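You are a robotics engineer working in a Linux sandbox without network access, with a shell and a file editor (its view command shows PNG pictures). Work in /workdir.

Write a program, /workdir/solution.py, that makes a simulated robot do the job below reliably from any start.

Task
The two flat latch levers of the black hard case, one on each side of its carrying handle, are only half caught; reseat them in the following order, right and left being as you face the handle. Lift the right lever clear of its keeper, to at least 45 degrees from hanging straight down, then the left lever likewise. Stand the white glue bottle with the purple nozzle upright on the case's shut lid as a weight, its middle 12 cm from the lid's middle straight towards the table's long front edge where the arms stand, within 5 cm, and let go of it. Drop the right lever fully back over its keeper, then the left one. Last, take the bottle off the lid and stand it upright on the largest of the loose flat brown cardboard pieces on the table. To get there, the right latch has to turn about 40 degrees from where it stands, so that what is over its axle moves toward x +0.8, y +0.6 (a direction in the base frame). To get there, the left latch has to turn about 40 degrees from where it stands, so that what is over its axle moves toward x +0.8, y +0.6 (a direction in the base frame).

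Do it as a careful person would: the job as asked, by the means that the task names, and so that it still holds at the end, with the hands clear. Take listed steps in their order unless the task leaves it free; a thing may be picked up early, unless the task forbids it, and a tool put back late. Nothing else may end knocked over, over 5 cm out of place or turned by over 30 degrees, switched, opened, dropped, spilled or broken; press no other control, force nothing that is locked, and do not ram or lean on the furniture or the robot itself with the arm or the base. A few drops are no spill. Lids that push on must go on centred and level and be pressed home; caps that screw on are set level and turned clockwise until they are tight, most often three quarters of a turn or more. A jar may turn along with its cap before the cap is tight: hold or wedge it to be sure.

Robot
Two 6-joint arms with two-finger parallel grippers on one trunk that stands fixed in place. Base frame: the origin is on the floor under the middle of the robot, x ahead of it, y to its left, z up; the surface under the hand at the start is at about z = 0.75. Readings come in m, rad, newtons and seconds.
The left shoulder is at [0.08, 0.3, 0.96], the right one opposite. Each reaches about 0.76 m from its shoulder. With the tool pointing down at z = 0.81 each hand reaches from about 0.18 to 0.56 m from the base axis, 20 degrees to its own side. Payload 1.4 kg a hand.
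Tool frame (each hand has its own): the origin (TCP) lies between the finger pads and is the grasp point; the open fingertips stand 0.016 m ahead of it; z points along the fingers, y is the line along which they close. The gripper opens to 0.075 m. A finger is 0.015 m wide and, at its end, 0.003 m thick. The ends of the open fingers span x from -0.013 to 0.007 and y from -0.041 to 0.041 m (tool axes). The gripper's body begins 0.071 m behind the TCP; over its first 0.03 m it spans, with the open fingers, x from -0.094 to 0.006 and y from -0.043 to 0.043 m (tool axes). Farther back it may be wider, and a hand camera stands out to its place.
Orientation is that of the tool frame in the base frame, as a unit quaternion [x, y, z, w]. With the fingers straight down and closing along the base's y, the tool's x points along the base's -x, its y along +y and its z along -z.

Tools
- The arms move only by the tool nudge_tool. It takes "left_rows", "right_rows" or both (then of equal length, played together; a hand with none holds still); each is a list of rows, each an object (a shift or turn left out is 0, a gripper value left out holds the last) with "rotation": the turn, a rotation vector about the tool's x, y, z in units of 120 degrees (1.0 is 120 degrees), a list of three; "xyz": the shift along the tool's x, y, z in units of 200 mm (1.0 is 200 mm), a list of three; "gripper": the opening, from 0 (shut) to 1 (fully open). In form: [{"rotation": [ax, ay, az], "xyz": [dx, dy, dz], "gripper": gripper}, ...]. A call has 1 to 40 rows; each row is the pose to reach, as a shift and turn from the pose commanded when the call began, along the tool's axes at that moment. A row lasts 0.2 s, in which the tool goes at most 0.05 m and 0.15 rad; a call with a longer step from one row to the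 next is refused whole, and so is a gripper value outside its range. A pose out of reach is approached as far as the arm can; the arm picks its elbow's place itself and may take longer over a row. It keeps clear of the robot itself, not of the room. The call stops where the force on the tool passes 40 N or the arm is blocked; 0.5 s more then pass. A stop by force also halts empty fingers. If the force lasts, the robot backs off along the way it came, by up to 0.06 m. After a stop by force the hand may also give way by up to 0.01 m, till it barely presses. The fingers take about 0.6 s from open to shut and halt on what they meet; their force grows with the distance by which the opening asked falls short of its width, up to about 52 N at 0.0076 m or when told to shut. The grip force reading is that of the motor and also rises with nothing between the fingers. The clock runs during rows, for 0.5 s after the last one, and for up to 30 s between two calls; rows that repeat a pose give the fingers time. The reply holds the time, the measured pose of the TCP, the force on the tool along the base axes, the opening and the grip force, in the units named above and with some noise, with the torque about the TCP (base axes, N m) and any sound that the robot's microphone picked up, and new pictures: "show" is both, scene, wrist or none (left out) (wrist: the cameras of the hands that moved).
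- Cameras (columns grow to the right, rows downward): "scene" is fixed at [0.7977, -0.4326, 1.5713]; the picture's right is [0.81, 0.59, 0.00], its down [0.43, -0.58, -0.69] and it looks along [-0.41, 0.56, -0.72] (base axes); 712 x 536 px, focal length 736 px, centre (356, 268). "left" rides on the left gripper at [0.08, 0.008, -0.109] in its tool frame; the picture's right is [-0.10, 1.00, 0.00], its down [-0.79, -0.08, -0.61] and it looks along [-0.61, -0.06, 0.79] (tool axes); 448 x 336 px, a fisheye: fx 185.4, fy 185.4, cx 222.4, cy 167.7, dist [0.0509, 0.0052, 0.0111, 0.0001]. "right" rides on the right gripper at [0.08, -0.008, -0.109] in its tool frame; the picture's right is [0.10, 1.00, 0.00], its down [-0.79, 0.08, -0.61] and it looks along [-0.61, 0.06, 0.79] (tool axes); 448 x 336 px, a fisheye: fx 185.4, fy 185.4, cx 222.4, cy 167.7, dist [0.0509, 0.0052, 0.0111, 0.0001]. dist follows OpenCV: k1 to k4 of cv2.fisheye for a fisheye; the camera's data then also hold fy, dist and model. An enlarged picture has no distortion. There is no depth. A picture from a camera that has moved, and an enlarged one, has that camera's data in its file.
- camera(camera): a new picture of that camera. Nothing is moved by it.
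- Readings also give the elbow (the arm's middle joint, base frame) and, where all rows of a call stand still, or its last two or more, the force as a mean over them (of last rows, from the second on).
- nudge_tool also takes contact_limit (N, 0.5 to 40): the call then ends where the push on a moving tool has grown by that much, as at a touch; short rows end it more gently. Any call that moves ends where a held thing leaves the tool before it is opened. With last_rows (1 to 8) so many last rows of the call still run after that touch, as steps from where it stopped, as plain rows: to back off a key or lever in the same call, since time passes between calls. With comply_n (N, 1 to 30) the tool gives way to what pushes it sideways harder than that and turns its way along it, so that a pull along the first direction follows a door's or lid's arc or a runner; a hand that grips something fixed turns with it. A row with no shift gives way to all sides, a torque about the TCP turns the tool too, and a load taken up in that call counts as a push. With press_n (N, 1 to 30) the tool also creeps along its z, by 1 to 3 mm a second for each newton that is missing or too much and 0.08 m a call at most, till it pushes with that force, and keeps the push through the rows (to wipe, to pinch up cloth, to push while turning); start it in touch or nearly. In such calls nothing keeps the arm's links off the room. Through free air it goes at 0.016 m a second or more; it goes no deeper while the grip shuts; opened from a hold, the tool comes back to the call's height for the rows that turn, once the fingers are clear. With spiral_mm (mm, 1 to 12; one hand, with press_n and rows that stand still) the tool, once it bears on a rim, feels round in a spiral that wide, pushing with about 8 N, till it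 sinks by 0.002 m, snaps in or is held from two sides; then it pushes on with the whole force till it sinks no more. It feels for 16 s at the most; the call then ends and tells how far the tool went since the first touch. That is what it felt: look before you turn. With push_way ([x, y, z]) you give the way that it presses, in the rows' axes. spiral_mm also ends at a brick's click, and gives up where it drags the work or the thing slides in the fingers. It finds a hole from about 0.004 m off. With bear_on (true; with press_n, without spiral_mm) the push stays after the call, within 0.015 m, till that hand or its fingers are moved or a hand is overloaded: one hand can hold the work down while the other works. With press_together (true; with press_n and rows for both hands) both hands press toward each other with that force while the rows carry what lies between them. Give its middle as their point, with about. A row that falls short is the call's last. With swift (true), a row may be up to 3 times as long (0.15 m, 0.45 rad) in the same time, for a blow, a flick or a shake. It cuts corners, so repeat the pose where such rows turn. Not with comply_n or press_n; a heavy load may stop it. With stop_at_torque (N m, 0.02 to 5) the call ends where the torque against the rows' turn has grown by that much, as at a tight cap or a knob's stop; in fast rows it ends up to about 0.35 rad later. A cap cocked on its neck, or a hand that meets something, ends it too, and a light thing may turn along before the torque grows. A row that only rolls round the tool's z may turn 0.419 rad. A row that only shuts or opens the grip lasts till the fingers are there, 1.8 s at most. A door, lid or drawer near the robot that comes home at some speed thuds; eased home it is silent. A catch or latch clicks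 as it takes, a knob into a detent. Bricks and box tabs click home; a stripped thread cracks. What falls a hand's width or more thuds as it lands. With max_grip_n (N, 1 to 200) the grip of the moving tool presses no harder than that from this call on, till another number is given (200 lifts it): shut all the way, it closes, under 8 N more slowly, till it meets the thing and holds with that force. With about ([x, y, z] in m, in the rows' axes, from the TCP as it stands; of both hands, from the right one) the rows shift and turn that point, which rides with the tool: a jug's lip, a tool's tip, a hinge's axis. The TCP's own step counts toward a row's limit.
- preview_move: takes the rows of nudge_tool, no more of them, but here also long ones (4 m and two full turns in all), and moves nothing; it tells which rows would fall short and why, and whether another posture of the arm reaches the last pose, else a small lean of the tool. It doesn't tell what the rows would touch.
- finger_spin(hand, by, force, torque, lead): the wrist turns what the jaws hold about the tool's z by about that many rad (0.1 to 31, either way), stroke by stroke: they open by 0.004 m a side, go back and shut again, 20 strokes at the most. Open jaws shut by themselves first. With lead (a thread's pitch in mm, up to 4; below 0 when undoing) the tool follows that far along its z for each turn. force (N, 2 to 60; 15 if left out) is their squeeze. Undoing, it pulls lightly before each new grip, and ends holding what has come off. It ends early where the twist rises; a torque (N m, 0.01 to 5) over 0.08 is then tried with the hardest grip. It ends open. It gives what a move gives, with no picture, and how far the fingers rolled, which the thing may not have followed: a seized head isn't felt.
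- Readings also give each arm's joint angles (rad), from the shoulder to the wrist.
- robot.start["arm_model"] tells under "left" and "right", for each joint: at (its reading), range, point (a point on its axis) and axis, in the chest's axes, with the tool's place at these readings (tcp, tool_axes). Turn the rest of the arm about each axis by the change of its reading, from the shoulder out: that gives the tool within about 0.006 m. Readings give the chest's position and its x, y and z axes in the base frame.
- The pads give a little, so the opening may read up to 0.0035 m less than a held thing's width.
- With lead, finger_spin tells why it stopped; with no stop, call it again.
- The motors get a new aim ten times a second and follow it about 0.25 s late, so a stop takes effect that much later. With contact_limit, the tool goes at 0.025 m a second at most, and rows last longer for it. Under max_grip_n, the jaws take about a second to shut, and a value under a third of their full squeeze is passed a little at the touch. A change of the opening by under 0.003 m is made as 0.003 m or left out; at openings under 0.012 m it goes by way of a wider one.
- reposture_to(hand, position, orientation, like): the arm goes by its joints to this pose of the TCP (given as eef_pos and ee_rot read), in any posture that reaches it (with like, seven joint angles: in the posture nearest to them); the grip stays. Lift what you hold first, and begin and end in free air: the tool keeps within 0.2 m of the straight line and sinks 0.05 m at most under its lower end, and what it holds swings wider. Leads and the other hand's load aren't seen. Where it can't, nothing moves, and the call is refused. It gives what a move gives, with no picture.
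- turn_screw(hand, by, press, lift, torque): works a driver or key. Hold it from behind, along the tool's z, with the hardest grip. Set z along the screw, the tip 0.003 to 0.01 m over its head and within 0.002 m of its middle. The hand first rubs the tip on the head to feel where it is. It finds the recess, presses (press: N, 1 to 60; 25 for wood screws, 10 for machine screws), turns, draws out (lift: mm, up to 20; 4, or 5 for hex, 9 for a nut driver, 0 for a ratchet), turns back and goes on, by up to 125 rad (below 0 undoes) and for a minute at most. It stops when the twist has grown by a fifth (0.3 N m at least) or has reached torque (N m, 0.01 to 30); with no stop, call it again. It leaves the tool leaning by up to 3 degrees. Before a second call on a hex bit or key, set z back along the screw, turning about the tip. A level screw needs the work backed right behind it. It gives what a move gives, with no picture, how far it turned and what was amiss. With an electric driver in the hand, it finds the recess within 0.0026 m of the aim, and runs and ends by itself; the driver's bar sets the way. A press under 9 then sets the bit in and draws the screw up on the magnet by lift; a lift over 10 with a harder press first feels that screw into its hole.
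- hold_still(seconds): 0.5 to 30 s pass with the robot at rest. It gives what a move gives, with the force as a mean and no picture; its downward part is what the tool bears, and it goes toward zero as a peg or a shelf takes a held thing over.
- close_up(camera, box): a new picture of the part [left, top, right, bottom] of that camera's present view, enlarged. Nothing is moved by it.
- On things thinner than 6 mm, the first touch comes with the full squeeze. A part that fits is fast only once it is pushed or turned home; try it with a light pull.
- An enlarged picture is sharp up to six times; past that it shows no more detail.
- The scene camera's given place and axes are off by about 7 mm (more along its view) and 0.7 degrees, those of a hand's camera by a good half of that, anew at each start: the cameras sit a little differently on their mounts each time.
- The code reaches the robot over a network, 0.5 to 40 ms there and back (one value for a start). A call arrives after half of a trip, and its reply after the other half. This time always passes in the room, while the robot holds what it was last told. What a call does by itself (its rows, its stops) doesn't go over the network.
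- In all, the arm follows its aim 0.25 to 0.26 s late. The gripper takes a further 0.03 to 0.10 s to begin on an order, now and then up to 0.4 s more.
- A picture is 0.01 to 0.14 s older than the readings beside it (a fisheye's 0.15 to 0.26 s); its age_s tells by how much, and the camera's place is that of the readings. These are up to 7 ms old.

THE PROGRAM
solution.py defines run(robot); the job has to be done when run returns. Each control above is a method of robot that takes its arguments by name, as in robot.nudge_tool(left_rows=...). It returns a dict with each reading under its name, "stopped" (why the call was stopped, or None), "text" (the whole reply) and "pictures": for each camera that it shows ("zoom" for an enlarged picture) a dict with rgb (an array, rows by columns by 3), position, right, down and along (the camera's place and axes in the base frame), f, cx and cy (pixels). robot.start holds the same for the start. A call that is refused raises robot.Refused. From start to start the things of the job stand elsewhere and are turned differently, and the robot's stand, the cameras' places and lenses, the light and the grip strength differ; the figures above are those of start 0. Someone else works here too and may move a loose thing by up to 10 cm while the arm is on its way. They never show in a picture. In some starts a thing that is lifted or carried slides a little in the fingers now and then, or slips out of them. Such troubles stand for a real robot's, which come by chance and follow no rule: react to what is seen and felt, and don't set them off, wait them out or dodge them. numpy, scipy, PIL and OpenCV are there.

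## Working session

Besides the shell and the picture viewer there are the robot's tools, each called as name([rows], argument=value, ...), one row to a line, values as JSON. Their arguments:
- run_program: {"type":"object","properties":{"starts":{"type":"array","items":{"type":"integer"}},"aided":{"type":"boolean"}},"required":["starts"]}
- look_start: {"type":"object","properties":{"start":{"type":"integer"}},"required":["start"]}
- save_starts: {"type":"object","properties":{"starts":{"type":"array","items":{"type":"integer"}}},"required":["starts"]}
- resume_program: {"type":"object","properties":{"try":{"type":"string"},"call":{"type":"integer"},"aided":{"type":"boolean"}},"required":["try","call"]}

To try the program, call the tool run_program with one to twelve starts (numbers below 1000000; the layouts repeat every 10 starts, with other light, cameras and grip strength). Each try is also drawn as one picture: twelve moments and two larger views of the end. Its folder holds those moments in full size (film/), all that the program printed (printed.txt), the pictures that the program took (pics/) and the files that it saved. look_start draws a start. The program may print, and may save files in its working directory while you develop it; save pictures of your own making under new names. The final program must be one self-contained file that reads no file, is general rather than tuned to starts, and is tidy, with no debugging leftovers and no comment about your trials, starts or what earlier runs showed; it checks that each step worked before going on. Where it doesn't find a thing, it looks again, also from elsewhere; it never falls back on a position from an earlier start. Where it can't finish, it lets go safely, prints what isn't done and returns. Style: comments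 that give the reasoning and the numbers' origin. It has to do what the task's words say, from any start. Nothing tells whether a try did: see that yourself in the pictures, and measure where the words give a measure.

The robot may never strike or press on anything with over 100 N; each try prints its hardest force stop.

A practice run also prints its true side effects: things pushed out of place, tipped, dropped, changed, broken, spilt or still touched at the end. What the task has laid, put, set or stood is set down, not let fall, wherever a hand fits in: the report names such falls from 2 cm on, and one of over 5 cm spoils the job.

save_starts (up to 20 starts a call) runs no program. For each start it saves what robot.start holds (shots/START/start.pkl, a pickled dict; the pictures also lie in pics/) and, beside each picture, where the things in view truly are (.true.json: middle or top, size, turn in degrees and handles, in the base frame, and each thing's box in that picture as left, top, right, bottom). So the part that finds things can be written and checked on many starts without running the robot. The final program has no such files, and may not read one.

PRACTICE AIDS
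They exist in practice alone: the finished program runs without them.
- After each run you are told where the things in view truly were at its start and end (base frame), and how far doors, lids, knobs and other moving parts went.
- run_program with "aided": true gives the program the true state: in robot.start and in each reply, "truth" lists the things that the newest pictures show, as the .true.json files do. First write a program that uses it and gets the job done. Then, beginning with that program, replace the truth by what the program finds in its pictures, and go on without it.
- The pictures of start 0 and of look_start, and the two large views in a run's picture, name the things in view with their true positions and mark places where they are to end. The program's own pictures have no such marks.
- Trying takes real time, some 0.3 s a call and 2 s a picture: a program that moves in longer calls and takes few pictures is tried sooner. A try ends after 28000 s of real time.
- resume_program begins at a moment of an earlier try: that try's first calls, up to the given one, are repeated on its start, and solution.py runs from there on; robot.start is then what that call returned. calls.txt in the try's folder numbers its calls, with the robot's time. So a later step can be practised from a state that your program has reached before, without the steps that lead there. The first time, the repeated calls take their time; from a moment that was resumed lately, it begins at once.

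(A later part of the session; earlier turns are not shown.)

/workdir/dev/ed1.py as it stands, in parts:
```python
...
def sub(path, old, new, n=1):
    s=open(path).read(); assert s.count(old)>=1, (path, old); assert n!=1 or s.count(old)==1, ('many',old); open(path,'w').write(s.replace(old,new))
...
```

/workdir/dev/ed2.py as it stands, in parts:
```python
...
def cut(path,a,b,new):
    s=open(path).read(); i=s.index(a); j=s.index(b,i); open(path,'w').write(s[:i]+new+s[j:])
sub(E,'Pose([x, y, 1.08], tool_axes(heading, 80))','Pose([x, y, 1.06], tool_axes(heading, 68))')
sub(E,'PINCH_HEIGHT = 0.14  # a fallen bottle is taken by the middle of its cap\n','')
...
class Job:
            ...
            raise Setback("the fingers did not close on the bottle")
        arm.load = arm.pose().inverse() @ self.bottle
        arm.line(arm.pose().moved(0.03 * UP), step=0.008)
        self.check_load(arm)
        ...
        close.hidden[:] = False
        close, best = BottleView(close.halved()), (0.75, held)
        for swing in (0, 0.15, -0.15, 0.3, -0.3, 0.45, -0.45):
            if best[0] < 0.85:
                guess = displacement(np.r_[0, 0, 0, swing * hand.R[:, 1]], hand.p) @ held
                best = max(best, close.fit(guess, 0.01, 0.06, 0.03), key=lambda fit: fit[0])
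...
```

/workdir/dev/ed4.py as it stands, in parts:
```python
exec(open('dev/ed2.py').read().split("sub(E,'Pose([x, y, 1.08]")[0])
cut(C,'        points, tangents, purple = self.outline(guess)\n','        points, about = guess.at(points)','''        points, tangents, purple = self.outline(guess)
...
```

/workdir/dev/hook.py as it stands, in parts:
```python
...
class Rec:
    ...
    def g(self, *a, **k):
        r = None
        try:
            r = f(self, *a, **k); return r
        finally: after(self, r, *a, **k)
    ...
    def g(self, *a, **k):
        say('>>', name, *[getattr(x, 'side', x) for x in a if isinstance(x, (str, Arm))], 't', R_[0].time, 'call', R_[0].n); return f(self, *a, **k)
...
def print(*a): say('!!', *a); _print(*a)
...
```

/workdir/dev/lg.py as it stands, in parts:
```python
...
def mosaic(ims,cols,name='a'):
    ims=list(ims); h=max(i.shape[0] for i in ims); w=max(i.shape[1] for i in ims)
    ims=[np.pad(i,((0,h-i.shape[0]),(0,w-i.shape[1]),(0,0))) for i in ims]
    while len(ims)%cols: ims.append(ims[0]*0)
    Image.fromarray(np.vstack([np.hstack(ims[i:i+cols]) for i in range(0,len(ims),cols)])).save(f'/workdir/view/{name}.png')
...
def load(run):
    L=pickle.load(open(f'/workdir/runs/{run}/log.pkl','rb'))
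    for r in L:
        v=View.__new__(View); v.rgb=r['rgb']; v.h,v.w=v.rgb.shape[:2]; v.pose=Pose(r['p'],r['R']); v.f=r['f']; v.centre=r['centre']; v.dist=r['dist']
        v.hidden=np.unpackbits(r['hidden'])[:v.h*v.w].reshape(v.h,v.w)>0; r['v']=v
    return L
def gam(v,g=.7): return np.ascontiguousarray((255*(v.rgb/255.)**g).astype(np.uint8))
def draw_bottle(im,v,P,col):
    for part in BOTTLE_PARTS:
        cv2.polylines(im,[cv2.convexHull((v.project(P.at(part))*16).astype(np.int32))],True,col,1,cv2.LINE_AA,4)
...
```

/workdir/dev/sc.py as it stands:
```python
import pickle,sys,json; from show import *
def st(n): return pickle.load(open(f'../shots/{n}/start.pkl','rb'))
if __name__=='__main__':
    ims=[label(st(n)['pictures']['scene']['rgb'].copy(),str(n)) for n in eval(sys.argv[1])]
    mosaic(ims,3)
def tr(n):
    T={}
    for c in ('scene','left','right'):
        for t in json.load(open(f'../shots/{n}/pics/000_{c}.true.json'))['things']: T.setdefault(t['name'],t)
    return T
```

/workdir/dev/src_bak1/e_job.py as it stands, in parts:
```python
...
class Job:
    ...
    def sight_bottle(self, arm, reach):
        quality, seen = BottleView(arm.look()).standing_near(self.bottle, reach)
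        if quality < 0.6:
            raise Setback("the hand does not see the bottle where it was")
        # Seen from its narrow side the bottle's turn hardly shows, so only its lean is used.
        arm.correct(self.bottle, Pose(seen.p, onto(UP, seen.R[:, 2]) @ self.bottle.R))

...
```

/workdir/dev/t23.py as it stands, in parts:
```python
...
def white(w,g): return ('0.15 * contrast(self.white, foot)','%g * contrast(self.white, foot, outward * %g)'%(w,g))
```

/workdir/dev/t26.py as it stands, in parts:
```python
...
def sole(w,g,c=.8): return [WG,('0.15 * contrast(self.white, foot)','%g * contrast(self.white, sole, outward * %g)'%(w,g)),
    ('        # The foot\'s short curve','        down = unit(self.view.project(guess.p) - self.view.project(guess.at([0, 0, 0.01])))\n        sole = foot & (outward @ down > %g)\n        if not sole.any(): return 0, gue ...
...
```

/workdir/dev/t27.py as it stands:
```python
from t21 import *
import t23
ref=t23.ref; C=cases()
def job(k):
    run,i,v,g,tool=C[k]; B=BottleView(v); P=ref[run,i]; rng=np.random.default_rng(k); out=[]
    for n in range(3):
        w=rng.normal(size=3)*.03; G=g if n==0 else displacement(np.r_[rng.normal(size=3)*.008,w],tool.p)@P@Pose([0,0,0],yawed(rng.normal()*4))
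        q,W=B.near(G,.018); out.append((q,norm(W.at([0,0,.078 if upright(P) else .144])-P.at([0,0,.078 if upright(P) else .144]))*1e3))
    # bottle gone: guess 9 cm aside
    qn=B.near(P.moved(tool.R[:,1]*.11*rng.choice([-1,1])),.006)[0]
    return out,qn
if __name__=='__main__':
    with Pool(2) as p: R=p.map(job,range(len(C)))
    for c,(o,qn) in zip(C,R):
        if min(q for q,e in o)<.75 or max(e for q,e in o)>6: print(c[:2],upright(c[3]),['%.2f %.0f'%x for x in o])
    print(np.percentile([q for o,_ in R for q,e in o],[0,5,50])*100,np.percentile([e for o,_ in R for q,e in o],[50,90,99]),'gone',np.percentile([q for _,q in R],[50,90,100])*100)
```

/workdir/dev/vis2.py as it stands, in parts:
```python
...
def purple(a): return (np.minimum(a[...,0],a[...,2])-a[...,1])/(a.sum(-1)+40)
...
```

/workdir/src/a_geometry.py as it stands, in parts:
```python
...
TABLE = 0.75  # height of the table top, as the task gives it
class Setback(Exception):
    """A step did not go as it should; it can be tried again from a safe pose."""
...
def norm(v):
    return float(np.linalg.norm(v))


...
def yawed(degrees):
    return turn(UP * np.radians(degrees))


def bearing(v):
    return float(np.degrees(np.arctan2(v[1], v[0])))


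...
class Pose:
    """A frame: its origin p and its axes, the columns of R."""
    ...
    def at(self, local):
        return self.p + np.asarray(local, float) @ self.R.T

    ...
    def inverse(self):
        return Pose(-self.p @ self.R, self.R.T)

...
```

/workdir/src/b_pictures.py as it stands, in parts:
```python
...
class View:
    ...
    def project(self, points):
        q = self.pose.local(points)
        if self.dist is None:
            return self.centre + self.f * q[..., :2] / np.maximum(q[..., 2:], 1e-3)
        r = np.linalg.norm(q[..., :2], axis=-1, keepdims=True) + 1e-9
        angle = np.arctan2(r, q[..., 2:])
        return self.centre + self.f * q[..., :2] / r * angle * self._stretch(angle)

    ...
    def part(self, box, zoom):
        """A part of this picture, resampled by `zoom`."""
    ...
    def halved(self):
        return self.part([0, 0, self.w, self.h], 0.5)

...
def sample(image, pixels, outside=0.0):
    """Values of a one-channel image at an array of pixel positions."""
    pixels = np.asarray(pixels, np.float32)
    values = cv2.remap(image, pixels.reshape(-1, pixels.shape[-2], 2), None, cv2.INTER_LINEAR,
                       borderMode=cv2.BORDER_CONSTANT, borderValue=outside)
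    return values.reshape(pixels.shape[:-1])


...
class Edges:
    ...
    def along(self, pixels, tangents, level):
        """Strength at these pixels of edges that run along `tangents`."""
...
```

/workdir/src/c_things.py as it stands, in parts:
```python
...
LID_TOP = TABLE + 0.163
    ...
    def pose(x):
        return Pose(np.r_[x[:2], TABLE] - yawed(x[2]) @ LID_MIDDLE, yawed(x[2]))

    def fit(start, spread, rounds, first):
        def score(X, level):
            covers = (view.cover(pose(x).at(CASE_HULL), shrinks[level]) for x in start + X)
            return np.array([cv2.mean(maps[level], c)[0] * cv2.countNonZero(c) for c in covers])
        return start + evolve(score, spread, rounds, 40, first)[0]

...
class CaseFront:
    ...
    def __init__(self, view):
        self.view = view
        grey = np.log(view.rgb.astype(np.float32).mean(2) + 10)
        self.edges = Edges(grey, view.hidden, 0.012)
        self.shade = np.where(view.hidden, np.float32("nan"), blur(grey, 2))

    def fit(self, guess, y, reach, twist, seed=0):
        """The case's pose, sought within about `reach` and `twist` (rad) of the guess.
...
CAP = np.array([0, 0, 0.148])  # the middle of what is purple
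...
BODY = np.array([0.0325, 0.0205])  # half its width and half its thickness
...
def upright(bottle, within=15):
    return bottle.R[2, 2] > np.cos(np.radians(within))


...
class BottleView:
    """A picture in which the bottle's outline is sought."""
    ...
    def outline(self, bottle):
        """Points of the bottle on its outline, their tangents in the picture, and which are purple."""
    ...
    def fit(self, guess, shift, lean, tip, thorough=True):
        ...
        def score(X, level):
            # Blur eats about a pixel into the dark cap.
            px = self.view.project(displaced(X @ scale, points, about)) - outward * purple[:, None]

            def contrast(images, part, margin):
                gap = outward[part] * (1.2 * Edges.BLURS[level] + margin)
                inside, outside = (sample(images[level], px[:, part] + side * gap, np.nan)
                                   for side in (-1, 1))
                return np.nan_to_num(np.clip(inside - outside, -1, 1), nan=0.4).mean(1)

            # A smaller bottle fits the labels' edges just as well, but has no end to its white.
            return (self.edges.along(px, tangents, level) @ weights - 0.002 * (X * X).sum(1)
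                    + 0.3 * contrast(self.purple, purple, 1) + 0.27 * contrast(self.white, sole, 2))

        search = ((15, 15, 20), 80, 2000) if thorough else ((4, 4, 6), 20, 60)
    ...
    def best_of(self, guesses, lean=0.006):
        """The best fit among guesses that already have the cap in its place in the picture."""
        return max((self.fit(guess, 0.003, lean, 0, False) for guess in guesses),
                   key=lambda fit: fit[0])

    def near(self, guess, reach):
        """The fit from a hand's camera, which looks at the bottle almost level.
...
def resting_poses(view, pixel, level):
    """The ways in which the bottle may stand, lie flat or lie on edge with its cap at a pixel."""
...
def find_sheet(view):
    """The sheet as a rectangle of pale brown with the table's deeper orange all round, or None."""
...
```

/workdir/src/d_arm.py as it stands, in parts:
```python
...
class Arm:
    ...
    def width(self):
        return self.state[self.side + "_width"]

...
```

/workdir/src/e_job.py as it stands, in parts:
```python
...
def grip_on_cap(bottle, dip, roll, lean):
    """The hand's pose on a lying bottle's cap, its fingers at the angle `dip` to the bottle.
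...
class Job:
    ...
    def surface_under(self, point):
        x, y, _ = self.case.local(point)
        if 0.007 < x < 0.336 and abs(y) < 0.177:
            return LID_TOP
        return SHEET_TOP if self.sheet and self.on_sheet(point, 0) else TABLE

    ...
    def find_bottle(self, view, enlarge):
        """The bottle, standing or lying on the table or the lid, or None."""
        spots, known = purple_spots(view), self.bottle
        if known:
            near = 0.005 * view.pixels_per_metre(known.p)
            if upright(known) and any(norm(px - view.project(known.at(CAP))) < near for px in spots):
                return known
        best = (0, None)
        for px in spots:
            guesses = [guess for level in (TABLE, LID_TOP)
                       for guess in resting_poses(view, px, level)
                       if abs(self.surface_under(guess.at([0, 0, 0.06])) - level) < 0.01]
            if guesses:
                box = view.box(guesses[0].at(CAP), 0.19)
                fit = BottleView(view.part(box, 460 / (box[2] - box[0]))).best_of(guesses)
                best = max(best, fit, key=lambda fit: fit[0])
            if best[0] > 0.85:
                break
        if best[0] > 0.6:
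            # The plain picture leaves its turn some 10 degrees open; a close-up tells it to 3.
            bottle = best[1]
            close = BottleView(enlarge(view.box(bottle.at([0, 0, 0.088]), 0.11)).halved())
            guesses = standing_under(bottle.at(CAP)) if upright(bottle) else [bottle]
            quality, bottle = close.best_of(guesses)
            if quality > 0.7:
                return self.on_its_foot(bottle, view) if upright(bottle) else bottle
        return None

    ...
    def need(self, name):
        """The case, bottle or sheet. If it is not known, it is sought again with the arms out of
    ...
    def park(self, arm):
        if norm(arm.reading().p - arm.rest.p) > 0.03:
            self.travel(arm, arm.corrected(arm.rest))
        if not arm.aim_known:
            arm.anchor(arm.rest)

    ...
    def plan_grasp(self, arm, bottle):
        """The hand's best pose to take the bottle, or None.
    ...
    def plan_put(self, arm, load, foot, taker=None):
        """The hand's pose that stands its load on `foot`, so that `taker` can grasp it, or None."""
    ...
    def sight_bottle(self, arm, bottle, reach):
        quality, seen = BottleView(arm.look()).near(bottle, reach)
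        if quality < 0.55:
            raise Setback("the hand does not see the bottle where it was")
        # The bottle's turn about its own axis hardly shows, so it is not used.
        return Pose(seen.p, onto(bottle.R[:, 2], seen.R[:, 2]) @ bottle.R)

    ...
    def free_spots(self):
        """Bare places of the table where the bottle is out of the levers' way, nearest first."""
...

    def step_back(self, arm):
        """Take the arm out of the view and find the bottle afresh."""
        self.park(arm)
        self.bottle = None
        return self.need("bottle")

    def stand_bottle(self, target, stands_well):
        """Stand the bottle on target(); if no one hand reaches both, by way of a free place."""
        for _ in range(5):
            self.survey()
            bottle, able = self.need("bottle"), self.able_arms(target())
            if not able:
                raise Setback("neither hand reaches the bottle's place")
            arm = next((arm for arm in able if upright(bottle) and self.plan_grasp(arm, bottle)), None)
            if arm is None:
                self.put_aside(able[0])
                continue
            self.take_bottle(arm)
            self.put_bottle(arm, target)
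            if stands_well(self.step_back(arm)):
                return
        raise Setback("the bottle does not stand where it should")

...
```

View /workdir/view/a.png

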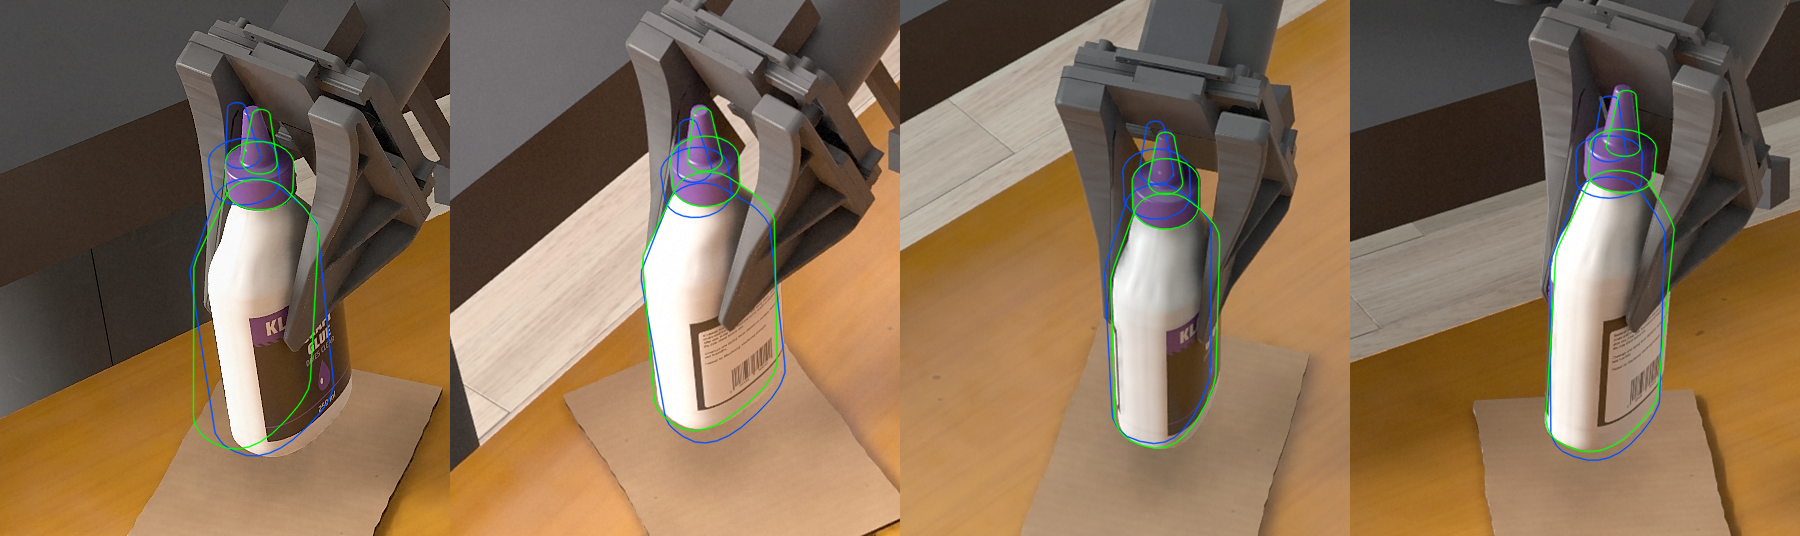

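```bash
cd /workdir/dev; cat > t30.py <<'EOF'
from t21 import *
for d in sorted(glob.glob('../runs/01[679]*')):
  run=d.split('/')[-1]; L=load(run)
  for r in L:
    if r['side']=='scene' and r.get('bottles'):
        v=r['v']; v.hidden[:]=False; B=BottleView(v.halved()); g=Pose(*r['bottles'][0][0]); b=r['truth']['glue bottle']
        dy=(b['yaw']-bearing(g.R[:,0])+90)%180-90; g2=g@Pose([0,0,0],yawed(dy)); c=np.array(b['centre'])
        F=[B.fit(x,.01,.06,.03) for x in (g,g2)]; F.append(B.near(g2,.01))
        print(run,'yaw off %3.0f'%dy,'tilt',b['tilt'],' | '.join('%.2f lean %4.1f %s'%(q,np.degrees(np.arccos(P.R[2,2])),(P.at([0,0,.0875])-c)*1e3) for q,P in F), 'guess',(g.at([0,0,.0875])-c)*1e3)
EOF
python3 t30.py
```

```text
016_start3 yaw off   4 tilt 0 0.89 lean  1.6 [-19.6  -2.1   2.6] | 0.91 lean  1.7 [-20.2  -1.2   1.9] | 0.91 lean  1.0 [-20.2  -1.3   2.1] guess [-16.8   4.   -0.1]
016_start3 yaw off  -6 tilt 1 0.92 lean  2.8 [-21.8  -4.1   4.7] | 0.92 lean  2.0 [-20.7  -6.2   6.7] | 0.91 lean  1.4 [-18.4  -8.7  11.5] guess [-21.2  -2.3   1.6]
017_start0 yaw off  11 tilt 9 0.89 lean  8.6 [-10.4   5.3  -5.3] | 0.92 lean  8.7 [-6.9  2.   2. ] | 0.79 lean  5.2 [-35.3  24.9 -49.4] guess [10.5 17.8  2.2]
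017_start0 yaw off  -2 tilt 1 0.91 lean  1.1 [-7.8 -0.9  8.5] | 0.91 lean  1.1 [-8.6  1.9  5.8] | 0.92 lean  1.2 [-7.3 -3.2 10.6] guess [-7.5 10.9 -1.2]
017_start0 yaw off  -8 tilt 2 0.75 lean  0.9 [-6.2 -1.4  9.2] | 0.76 lean  1.3 [-7.8  0.9  5.4] | 0.65 lean  1.1 [ 0.5 -7.  17.5] guess [-11.9  -2.2   3.5]
017_start1 yaw off  -2 tilt 1 0.99 lean  1.8 [-5.  -6.4  4.3] | 0.98 lean  1.8 [-5.7 -5.7  3. ] | 1.00 lean  1.4 [-1.9 -8.2  7.9] guess [-3.8 -2.7  1.2]
017_start1 yaw off  -0 tilt 1 0.95 lean  1.9 [-4.  -9.2  9.7] | 0.95 lean  2.3 [ -2.6 -11.6  11.8] | 0.94 lean  0.6 [-7.6 -2.9  4.6] guess [ 3.5 -3.1  1.3]
017_start1 yaw off  -7 tilt 2 0.83 lean  0.7 [-3.3 -9.4  7.9] | 0.80 lean  0.3 [-10.6  -3.7   0.6] | 0.79 lean  0.6 [-5.2 -9.8  8.4] guess [-9.6 -3.3 -2.2]
017_start2 yaw off   1 tilt 2 0.88 lean  2.0 [-9.4 13.2  2.7] | 0.88 lean  1.9 [-9.7 13.4  2.3] | 0.87 lean  1.6 [-6.1  8.7  8.7] guess [-7.7 19.3  3.4]
017_start2 yaw off  -3 tilt 3 0.77 lean  3.4 [-8.1 12.7  4. ] | 0.78 lean  3.4 [-8.  12.6  4.3] | 0.68 lean  3.6 [-13.5  14.1   0.6] guess [-10.8  11.2  -0.7]
017_start4 yaw off   3 tilt 1 0.89 lean  2.2 [  6.5   4.4 -14.3] | 0.89 lean  2.2 [  6.5   3.4 -13.5] | 0.89 lean  1.6 [  9.   17.5 -26.6] guess [12.6  2.7  0.1]
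017_start4 yaw off  -2 tilt 3 0.85 lean  2.2 [ 8.   1.1 -7.7] | 0.85 lean  2.1 [ 7.9  0.2 -6.3] | 0.87 lean  1.0 [  0.7  29.2 -44.2] guess [  1.4 -14.3   0.1]
017_start8 yaw off  -4 tilt 0 1.04 lean  0.9 [ 5.2 -9.7  6. ] | 1.05 lean  0.8 [ 5.6 -9.7  7. ] | 1.06 lean  0.9 [  8.4 -10.9  13.2] guess [ 9.2 -6.3 -1.9]
017_start8 yaw off  -5 tilt 2 0.84 lean  2.2 [ -1.5 -11.5  -0.2] | 0.81 lean  2.4 [ -2.2 -11.6   0. ] | 0.72 lean  2.5 [ -5.6 -10.5 -10.2] guess [ -3.3 -13.    4.5]
019_start0 yaw off   3 tilt 3 1.01 lean  3.5 [-4.  -1.8 10.8] | 1.01 lean  3.4 [-6.5  0.4  6. ] | 0.99 lean  2.5 [-10.6   4.   -2.1] guess [-7.5  4.8  5. ]
019_start0 yaw off   1 tilt 1 0.90 lean  1.1 [-8.2  1.1  6.8] | 0.90 lean  1.0 [-8.7  3.5  4.3] | 0.91 lean  0.9 [-8.5  2.3  5.7] guess [-7.1 12.2 -0.4]
019_start0 yaw off  -3 tilt 3 0.72 lean  3.7 [-8.7  0.1  4.6] | 0.60 lean  4.9 [-11.    1.    1.6] | 0.65 lean  3.3 [-3.2 -5.9 12.9] guess [-8.6 -1.8 -0.9]
019_start5 yaw off  -4 tilt 2 0.94 lean  2.8 [ 1.9 -1.7 -1. ] | 0.94 lean  3.0 [ 2.3 -2.5 -0.1] | 0.92 lean  2.0 [ 1.1 -0.3 -1.6] guess [ 1.1  1.7 -2.6]
019_start5 yaw off   1 tilt 1 0.47 lean  8.2 [-3.1 -7.   3.7] | 0.46 lean  7.8 [-13.3  -2.4  -5.9] | 0.48 lean  4.2 [ 1.5 -6.7  2.3] guess [-0.6 -7.9  5.3]
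019_start6 yaw off   3 tilt 2 0.90 lean  1.8 [-12.8 -14.   -6. ] | 0.91 lean  1.7 [-12.9 -13.   -6.8] | 0.91 lean  1.6 [-13.3 -10.7  -8.1] guess [ -4.6 -12.   -2.7]
019_start6 yaw off -37 tilt 5 0.85 lean  5.7 [ -5.5 -26.9   8.1] | 0.85 lean  4.5 [ -4.6 -23.9   4.7] | 0.86 lean  4.1 [-11.1 -14.6  -3.4] guess [ -9.9 -42.    3.9]
019_start7 yaw off   3 tilt 3 0.92 lean  3.4 [-4.1  0.6 -4.8] | 0.93 lean  3.7 [-4.   0.2 -4.6] | 0.91 lean  2.6 [-4.8  3.9 -7.3] guess [-5.5 12.7  3.3]
019_start7 yaw off  -0 tilt 4 0.92 lean  3.5 [-4.2 -2.8  5.8] | 0.91 lean  3.4 [-4.2 -3.   5.6] | 0.98 lean  3.7 [  7.8 -22.   30.4] guess [ -3.1 -10.2  -7.1]
019_start9 yaw off  -1 tilt 1 0.99 lean  1.7 [  5.2 -12.    4.9] | 0.99 lean  2.0 [  6.4 -13.8   7. ] | 0.98 lean  0.6 [ 3.4 -8.6  1. ] guess [12.2 -4.2 -0.3]
019_start9 yaw off  -1 tilt 1 0.92 lean  1.9 [  4.4 -11.1  -0.3] | 0.93 lean  1.9 [ 3.1 -9.9 -2.2] | 0.84 lean  1.7 [ 0.2 -8.7 -6.3] guess [  1.2 -12.4   3. ]
```

```bash
cd /workdir/dev; grep -n "survey\|TRUTH" ../runs/019_start6/trace.txt | awk 'NR>1' | grep -n "913\]" | cut -c1-130 | head -4; grep "TRUTH" ../runs/019_start6/trace.txt | grep " 1\.00" | head -2 | cut -c1-120; cat > t31.py <<'EOF'
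from t21 import *
ims=[]
for run in ('019_start5','019_start0'):
    L=load(run); r=[r for r in L if r['side']=='scene' and r.get('bottles')][-1]; v=r['v']; v.hidden[:]=False; v=v.halved(); B=BottleView(v); W=Pose(*r['bottles'][0][1])
    pts,tan,pur=B.outline(W); px=v.project(W.at(pts)); out=np.c_[tan[:,1],-tan[:,0]]; foot=pts[:,2]<.007
    e=B.edges.along(px[None],tan,2)[0]; con=lambda im,part,g: np.clip(sample(im,px[part]-out[part]*g)-sample(im,px[part]+out[part]*g),-1,1)
    print('side %.2f foot %.2f cap %.2f purple %.2f'%(e[~foot&~pur].mean(),e[foot].mean(),e[pur].mean(),con(B.purple[2],pur,2.2).mean()),con(B.white[2],foot,3.2))
    big=lambda a: cv2.resize(a,None,fx=2,fy=2)
    im=gam(r['v']); draw_bottle(im,r['v'],W,(0,255,0)); ims.append(im[:,100:550]); w=B.white[2]; ims.append(big(np.dstack([np.clip((w-np.median(w))*50+128,0,255).astype(np.uint8)]*3))[:,100:550])
mosaic(ims,4)
EOF
python3 t31.py
```

```text
      TRUTH [58.6, 56.9, 0.5] [0.653, 0.134, 1.007] -17.0 2 [0.288, 0.067, 0.751] [0.769, 0.142, 0.898]
side 0.68 foot 0.62 cap 0.71 purple 0.66 [-1.  -1.  -0.5  0.2  0.4  0.5  0.5  0.6  0.6  0.7  1.   1.   1.   1.   1. ]
side 0.55 foot 0.50 cap 0.72 purple 0.78 [-0.3 -0.3 -0.4 -0.1  0.1  0.2  0.3  0.5  0.8  1.   1.   1.   1.   1.   1. ]
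```

View /workdir/view/a.png

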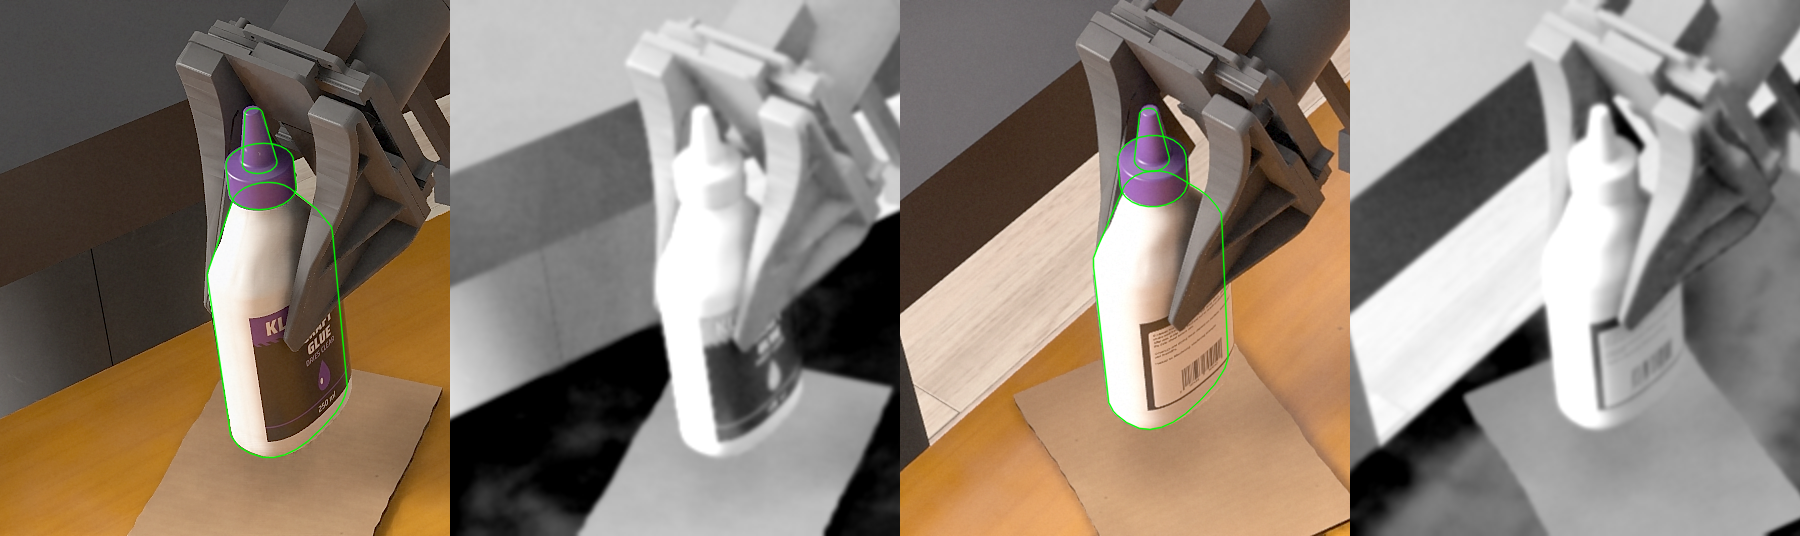

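```bash
cd /workdir; cat > dev/ed5.py <<'EOF'
exec(open('dev/ed2.py').read().split("sub(E,'Pose([x, y, 1.08]")[0])
sub(C,'''            # A smaller bottle fits the labels' edges just as well, but has no end to its white.
            return (self.edges.along(px, tangents, level) @ weights - 0.002 * (X * X).sum(1)
                    + 0.3 * contrast(self.purple, purple, 1) + 0.27 * contrast(self.white, sole, 2))
''','''            # A smaller bottle fits the labels' edges just as well, but its white does not end at
            # the sole. The white rim under a label is too narrow to show at the coarse levels.
            return (self.edges.along(px, tangents, level) @ weights - 0.002 * (X * X).sum(1)
                    + 0.3 * contrast(self.purple, purple, 1)
                    + (0, 0.1, 0.27)[level] * contrast(self.white, sole, 2))
''')
cut(E,'''        best = (0, None)
        for px in spots:''','''        if best[0] > 0.6:''','''        best = (0, None)
        for standing, px in product((True, False), spots):
            guesses = [guess for level in (TABLE, LID_TOP)
                       for guess in resting_poses(view, px, level) if upright(guess) == standing
                       and abs(self.surface_under(guess.at([0, 0, 0.06])) - level) < 0.01]
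            if guesses and best[0] < 0.78:
                box = view.box(guesses[0].at(CAP), 0.19)
                fit = BottleView(view.part(box, 460 / (box[2] - box[0]))).best_of(guesses)
                best = max(best, fit, key=lambda fit: fit[0])
''')
sub(E,'if quality > 0.7:\n                return self.on_its_foot','if quality > 0.65:\n                return self.on_its_foot')
sub(E,'if quality < 0.55:\n            raise Setback("the hand does not see','if quality < 0.6:\n            raise Setback("the hand does not see')
sub(E,'''        close, best = BottleView(close.halved()), (0.75, held)
        for swing in (0, 0.15, -0.15, 0.3, -0.3, 0.45, -0.45):
            if best[0] < 0.85:
''','''        close, best = BottleView(close.halved()), (0.7, held)
        for swing in (0, 0.1, -0.1, 0.25, -0.25, 0.42, -0.42):
            if best[0] < 0.78:
''')
EOF
python3 dev/ed5.py; cd dev; sed -i 's/; F.append(B.near(g2,.01))//' t30.py; python3 t30.py | cut -c1-120; python3 t27.py; python3 t28.py | sed 's/np.float64//g; s/np.float32//g' | cut -c1-150
```

```text
016_start3 yaw off   4 tilt 0 0.89 lean  2.0 [-19.4  -2.9   3.2] | 0.91 lean  1.5 [-19.9  -1.9   2.7] guess [-16.8   4. 
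016_start3 yaw off  -6 tilt 1 0.92 lean  2.8 [-21.3  -4.9   5.7] | 0.93 lean  3.0 [-16.9 -10.3  11.7] guess [-21.2  -2.3
017_start0 yaw off  11 tilt 9 0.89 lean  8.7 [-8.5  3.7 -1.5] | 0.91 lean  8.5 [-8.3  3.1 -0.4] guess [10.5 17.8  2.2]
017_start0 yaw off  -2 tilt 1 0.86 lean  1.5 [-10.4   8.7  -1.4] | 0.89 lean  1.2 [-9.3  4.7  2.7] guess [-7.5 10.9 -1.2
017_start0 yaw off  -8 tilt 2 0.76 lean  2.3 [-8.4  0.1  4. ] | 0.77 lean  1.6 [-6.7 -0.6  7.1] guess [-11.9  -2.2   3.5
017_start1 yaw off  -2 tilt 1 0.99 lean  1.8 [-5.  -6.4  4.3] | 0.98 lean  1.8 [-5.7 -5.7  3. ] guess [-3.8 -2.7  1.2]
017_start1 yaw off  -0 tilt 1 0.93 lean  1.8 [-6.5 -4.8  5.7] | 0.94 lean  1.7 [-6.2 -5.3  6.5] guess [ 3.5 -3.1  1.3]
017_start1 yaw off  -7 tilt 2 0.81 lean  1.3 [-10.5  -2.7  -0.6] | 0.79 lean  1.1 [-13.4  -1.1  -2.6] guess [-9.6 -3.3 -
017_start2 yaw off   1 tilt 2 0.89 lean  1.9 [-7.9 11.6  4.3] | 0.89 lean  2.3 [-8.9 12.6  2.9] guess [-7.7 19.3  3.4]
017_start2 yaw off  -3 tilt 3 0.76 lean  3.3 [-8.4 13.   3.9] | 0.77 lean  2.9 [-9.7 14.   2.9] guess [-10.8  11.2  -0.7
017_start4 yaw off   3 tilt 1 0.89 lean  2.4 [  6.1   1.6 -11.7] | 0.89 lean  2.2 [  6.5   4.1 -14.1] guess [12.6  2.7  
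017_start4 yaw off  -2 tilt 3 0.85 lean  2.5 [ 8.4 -0.4 -5.9] | 0.85 lean  2.6 [ 8.5 -0.8 -5.2] guess [  1.4 -14.3   0.1
017_start8 yaw off  -4 tilt 0 1.04 lean  0.7 [ 5.6 -9.8  7.3] | 1.04 lean  0.9 [ 5.3 -9.5  6.7] guess [ 9.2 -6.3 -1.9]
017_start8 yaw off  -5 tilt 2 0.89 lean  3.3 [ -2.7 -11.5  -3.9] | 0.89 lean  3.6 [ -2.5 -11.4  -3.6] guess [ -3.3 -13. 
019_start0 yaw off   3 tilt 3 1.01 lean  3.5 [-4.  -1.8 10.8] | 1.01 lean  3.4 [-6.5  0.4  6. ] guess [-7.5  4.8  5. ]
019_start0 yaw off   1 tilt 1 0.85 lean  1.2 [-10.2  10.3  -2.6] | 0.88 lean  1.3 [-9.6  6.1  1.7] guess [-7.1 12.2 -0.4
019_start0 yaw off  -3 tilt 3 0.73 lean  3.3 [-8.3 -0.6  5.8] | 0.71 lean  3.1 [-7.2 -0.7  6.2] guess [-8.6 -1.8 -0.9]
019_start5 yaw off  -4 tilt 2 0.94 lean  3.2 [ 3.2 -3.8  0.9] | 0.94 lean  2.8 [ 1.9 -1.7 -1. ] guess [ 1.1  1.7 -2.6]
019_start5 yaw off   1 tilt 1 0.81 lean  2.6 [ 5.6 -3.4  4.8] | 0.80 lean  2.4 [ 4.  -2.7  3.4] guess [-0.6 -7.9  5.3]
019_start6 yaw off   3 tilt 2 0.90 lean  1.7 [-13.1 -12.6  -6.9] | 0.90 lean  1.7 [-13.4 -10.7  -8. ] guess [ -4.6 -12. 
019_start6 yaw off -37 tilt 5 0.84 lean  5.2 [ -6.2 -26.1   7.5] | 0.87 lean  5.2 [ -2.1 -27.8   7.6] guess [ -9.9 -42. 
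019_start7 yaw off   3 tilt 3 0.93 lean  3.9 [-3.9 -0.2 -4.2] | 0.93 lean  3.4 [-3.9  0.2 -4.4] guess [-5.5 12.7  3.3]
019_start7 yaw off  -0 tilt 4 0.91 lean  3.6 [-4.5 -2.5  4.7] | 0.91 lean  3.5 [-3.4 -3.7  6.5] guess [ -3.1 -10.2  -7.1
019_start9 yaw off  -1 tilt 1 0.98 lean  1.3 [ 3.5 -8.7  0.8] | 0.98 lean  1.2 [  4.4 -10.4   2.8] guess [12.2 -4.2 -0.3
019_start9 yaw off  -1 tilt 1 0.91 lean  2.2 [  4.9 -11.5   0.1] | 0.92 lean  2.1 [  5.8 -12.3   1.9] guess [  1.2 -12.4
('019_start6', 36) True ['0.90 2', '0.87 1', '0.89 8']
('020_start9', 16) False ['1.05 4', '1.02 4', '1.06 7']
('020_start9', 17) False ['1.06 3', '0.99 7', '1.03 3']
('021_start6', 24) False ['0.94 2', '0.88 7', '0.94 2']
('021_start6', 33) False ['0.94 2', '0.96 4', '0.97 7']
('021_start6', 34) False ['0.95 3', '0.95 3', '0.97 7']
('021_start6', 42) False ['0.95 3', '0.96 4', '0.85 10']
('021_start7', 9) True ['0.74 3', '0.74 3', '0.74 2']
('022_start2', 17) False ['1.02 3', '1.01 1', '1.04 9']
('022_start2', 18) False ['1.01 2', '1.02 2', '1.02 6']
('022_start9', 42) False ['0.65 28', '0.66 28', '0.65 26']
('022_start9', 49) False ['0.67 22', '0.68 24', '0.68 23']
('022_start9', 50) False ['0.62 29', '0.62 33', '0.61 32']
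[61.  76.  89.5] [ 1.6  3.7 28.1] gone [24.2 46.5 56.7]
0 [((1.01), (0.47), 10), ((0.24), (0.54), 645)]
3 [((1.04), (0.61), 21)]
6 [((0.86), (0.63), 16)]
9 [((1.06), (0.4), 14), ((0.15), (0.47), 579)]
12 [((1.04), (0.73), 10)]
15 [((0.92), (0.49), 11)]
18 [((1.04), (0.46), 10), ((0.2), (0.38), 646)]
21 [((1.04), (0.47), 21), ((0.16), (0.3), 51)]
24 [((0.79), (0.52), 11)]
27 [((0.94), (0.36), 15)]
30 [((0.99), (0.87), 10)]
33 [((1.0), (0.32), 11)]
36 [((1.05), (0.34), 8), ((0.22), (0.5), 643)]
39 [((1.06), (0.74), 7)]
42 [((1.02), (0.6), 9), ((0.19), (0.48), 546)]
45 [((1.07), (0.63), 25)]
48 [((1.06), (0.41), 8), ((0.19), (0.39), 634)]
51 [((1.04), (0.44), 23)]
54 [((1.08), (0.37), 11)]
57 [((1.0), (0.68), 10)]
017_start0 [('c', 1.05, -2.0), ('h', 0.89, 0.89, 10.0), ('c', 1.02, 3.0), ('c', 0.69, 1.0), ('h', 0.86, 0.92, 9.0), ('c', 0.99, 10.0), ('h', 0.76, 0.8
017_start1 [('c', 1.01, 3.0), ('h', 0.99, 1.05, 1.0), ('c', 0.71, -4.0), ('h', 0.93, 0.97, 3.0), ('c', 1.03, 9.0), ('h', 0.81, 0.83, 7.0), ('c', 0.96,
017_start2 [('c', 1.01, 0.0), ('h', 0.89, 0.96, 6.0), ('c', 1.01, 4.0), ('h', 0.76, 0.84, 6.0), ('c', 0.94, -9.0)]
017_start4 [('c', 1.09, -1.0), ('h', 0.89, 0.85, 1.0), ('c', 1.03, 1.0), ('c', 1.01, -7.0), ('c', 1.0, 2.0), ('h', 0.85, 0.81, 7.0), ('c', 1.05, 1.0)]
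017_start5 [('c', 1.05, 1.0), ('c', 0.86, 1.0)]
017_start8 [('c', 1.03, 4.0), ('h', 1.04, 1.06, 9.0), ('c', 0.94, 4.0), ('h', 0.89, 0.83, 4.0), ('c', 0.93, -4.0)]
019_start0 [('c', 1.05, -2.0), ('h', 1.01, 1.05, 13.0), ('c', 1.0, 1.0), ('c', 0.71, 1.0), ('h', 0.85, 0.95, 7.0), ('c', 1.01, 3.0), ('h', 0.73, 0.78,
019_start5 [('c', 1.05, 1.0), ('c', 0.88, 1.0), ('h', 0.94, 0.99, 6.0), ('c', 1.07, 1.0), ('h', 0.81, 0.83, 7.0), ('c', 0.96, -4.0)]
019_start6 [('c', 0.84, 1.0), ('h', 0.9, 0.86, 1.0), ('c', 0.86, 1.0), ('h', 0.84, 0.82, 2.0), ('c', 0.9, 3.0)]
019_start7 [('c', 1.08, -4.0), ('h', 0.93, 0.97, 4.0), ('c', 1.0, 4.0), ('h', 0.91, 0.96, 3.0), ('c', 1.05, -5.0)]
019_start9 [('c', 1.05, 5.0), ('h', 0.98, 1.01, 0.0), ('c', 1.07, 1.0), ('h', 0.91, 0.68, 15.0), ('c', 0.99, 2.0)]
```

```bash
cd /workdir; awk '/>> put_bottle/{n++} n>=1' runs/019_start6/trace.txt | grep "survey\|TRUTH\|>>\|bottle 0" | cut -c1-125 | awk 'NR<14 || NR>38' | head -50
```

```text
>> put_bottle left t 81.7 call 55
      TRUTH [58.6, 56.9, 0.5] [0.646, 0.134, 1.032] -17.0 2 [0.288, 0.067, 0.751] [0.769, 0.142, 0.898]
   survey case [627.  17. 750.] 37 bottle [ 462. -134.  750.] 87 sheet [279.  53. 753.] 42
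   [21] bottle 0.86 [-9.1  0.3 -4.8] lean [1.5 0. ]
      TRUTH [58.6, 56.9, 0.5] [0.654, 0.132, 1.035] -17.0 2 [0.288, 0.067, 0.751] [0.769, 0.142, 0.898]
>> lower left t 88.6 call 59
      TRUTH [58.6, 56.9, 0.5] [0.653, 0.134, 1.007] -17.0 2 [0.288, 0.067, 0.751] [0.769, 0.142, 0.898]
      TRUTH [58.6, 56.9, 0.3] [0.652, 0.134, 0.998] -17.0 2 [0.288, 0.067, 0.751] [0.769, 0.142, 0.898]
      TRUTH [58.6, 56.9, 0.3] [0.655, 0.134, 0.999] -17.0 2 [0.288, 0.067, 0.751] [0.769, 0.142, 0.898]
      TRUTH [58.5, 56.9, 0.3] [0.655, 0.134, 0.999] -17.0 2 [0.288, 0.067, 0.751] [0.769, 0.142, 0.898]
      TRUTH [58.5, 56.9, 0.3] [0.655, 0.131, 0.998] -17.0 0 [0.288, 0.067, 0.751] [0.769, 0.142, 0.898]
   survey case [627.  17. 750.] 37 bottle [645. 100. 913.] 28 sheet [281.  48. 753.] 44
>> shut_lever right t 101.7 call 68
      TRUTH [0.0, -0.0, 0.2] [0.287, 0.092, 0.869] -127.0 5 [0.288, 0.067, 0.751] [0.769, 0.142, 0.898]
   survey case [627.  17. 750.] 37 bottle [645. 100. 913.] 28 sheet [282.  49. 753.] 44
   [39] bottle 0.82 [ 4.  22.9  3.9] lean [ 0.9 -5.2]
      TRUTH [0.0, -0.0, 0.2] [0.281, 0.078, 0.855] -127.0 5 [0.288, 0.067, 0.751] [0.769, 0.142, 0.898]
>> lower left t 188.7 call 119
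      TRUTH [0.0, -0.0, 0.2] [0.281, 0.072, 0.842] -124.0 4 [0.288, 0.067, 0.751] [0.769, 0.142, 0.898]
      TRUTH [0.0, -0.0, 0.2] [0.282, 0.069, 0.842] -123.0 5 [0.288, 0.067, 0.751] [0.769, 0.142, 0.898]
      TRUTH [0.0, -0.0, 0.2] [0.287, 0.075, 0.84] -123.0 0 [0.288, 0.067, 0.751] [0.769, 0.142, 0.898]
   survey case [627.  17. 750.] 37 bottle [280.  56. 753.] 59 sheet [280.  49. 753.] 45
```

```bash
cd /workdir; cat > dev/ed6.py <<'EOF'
exec(open('dev/ed2.py').read().split("sub(E,'Pose([x, y, 1.08]")[0])
cut(E,'    def step_back(self','    def stand_bottle(self','''    def step_back(self, arm):
        """Take the arm out of the view and find the bottle afresh."""
        self.park(arm)
        stood, self.bottle = self.bottle, None
        seen = self.need("bottle")
        # Seen face on, its turn hardly shows, so the hand's word is taken for that.
        if upright(seen) and norm(seen.p - stood.p) < 0.03:
            self.bottle = Pose(seen.p, stood.R)
        return self.bottle

''')
sub(E,'''        arm.load = arm.pose().inverse() @ self.bottle
''','''        if upright(self.bottle) and arm.width() < 2 * BODY[1] + 0.003:  # the pads squared it up
            self.bottle = Pose(self.bottle.p, yawed(bearing(arm.pose().R[:, 2])))
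        arm.load = arm.pose().inverse() @ self.bottle
''')
EOF
python3 dev/ed6.py; grep -A12 ">> take_bottle" runs/019_start6/trace.txt | grep " w 0.0[0-6]" | cut -c1-150; grep -B3 ">> put_bottle" runs/019_start6/trace.txt | grep " w " | cut -c1-150; cd dev; cat > t32.py <<'EOF'
from lg import *
from sc import st,tr
class Rb: pass
rb=Rb(); rb.start=st(2); J=Job(rb); J.case=Pose([.617,.061,.75],yawed(34)); L=load('022_start2'); J.scene=[r['v'] for r in L if r['side']=='scene' and r['v'].f<900][4]
J.sheet=find_sheet(J.scene); flat=np.array([[0,0,1],[1,0,0],[0,1,0]],float); R=yawed(99)@flat
J.bottle=b=Pose(np.array([.412,.061,.771])-R[:,2]*.0875,R); S=list(J.free_spots()); print(len(S))
for x in np.arange(.33,.6,.025): print('%.3f'%x,''.join('o' if any(norm(s[:2]-[x,y])<.001 for s in S) else '.' for y in np.arange(-.3,.4,.025)))
for s,a in J.arms.items():
    g=J.plan_grasp(a,b); print(s,g and [(d,r,l) for d,r,l in product((45,60,75,88),(0,180),(0,12,-12)) if norm(grip_on_cap(b,d,r,l).R-g.R)<1e-6])
for d,r in product((45,60,75,88),(180,0)):
    load=grip_on_cap(b,d,r,0).inverse()@b; t=time.time()
    print(d,r,[(s,sum(bool(J.plan_put(a,load,p)) for p in S[::3]),sum(bool(J.plan_put(a,load,p,J.arms['left'])) for p in S[::3])) for s,a in J.arms.items()],'%.0fs'%(time.time()-t))
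EOF
python3 t32.py
```

```text
  l #54 t 80.3 p [ 463. -140.  830.] nose [-233.1  -38.5   74.7] lag [ 0.3 -0.2  4.5] F [-4.7, 3.3, 1.2] w 0.0407 28.6  
  l #55 t 81.7 p [ 463. -139.  856.] nose [-233.2  -37.3  101.3] lag [ -8.2   8.  -32.3] F [-0.5, 0.9, -6.6] w 0.0407 28.8  
  l #114 t 177.1 p [652.  99. 995.] nose [ 84.6  47.8 240.1] lag [ 0.1 -2.9  5.1] F [0.6, -0.7, 1.9] w 0.0526 26.7  
  l #115 t 178.5 p [ 650.   99. 1024.] nose [ 83.2  48.9 269.3] lag [ -5.3  -0.  -18.6] F [-9.5, 5.4, -6.1] w 0.0526 26.6  
59
0.330 ooooooooooo..............ooo
0.355 oooooooooo..................
0.380 oooooooooo..................
0.405 oooooooooo..................
0.430 oooo.....oo.................
0.455 ooo......ooo................
0.480 ooo.........................
0.505 ............................
0.530 ............................
0.555 ............................
0.580 ............................
right None
left [(60, 180, 0)]
45 180 [('right', 19, 19), ('left', 14, 14)] 13s
45 0 [('right', 19, 19), ('left', 9, 9)] 18s
60 180 [('right', 20, 19), ('left', 19, 18)] 16s
60 0 [('right', 19, 14), ('left', 7, 7)] 16s
75 180 [('right', 18, 16), ('left', 19, 18)] 18s
75 0 [('right', 15, 11), ('left', 0, 0)] 12s
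88 180 [('right', 4, 3), ('left', 19, 17)] 18s
88 0 [('right', 0, 0), ('left', 0, 0)] 10s
```

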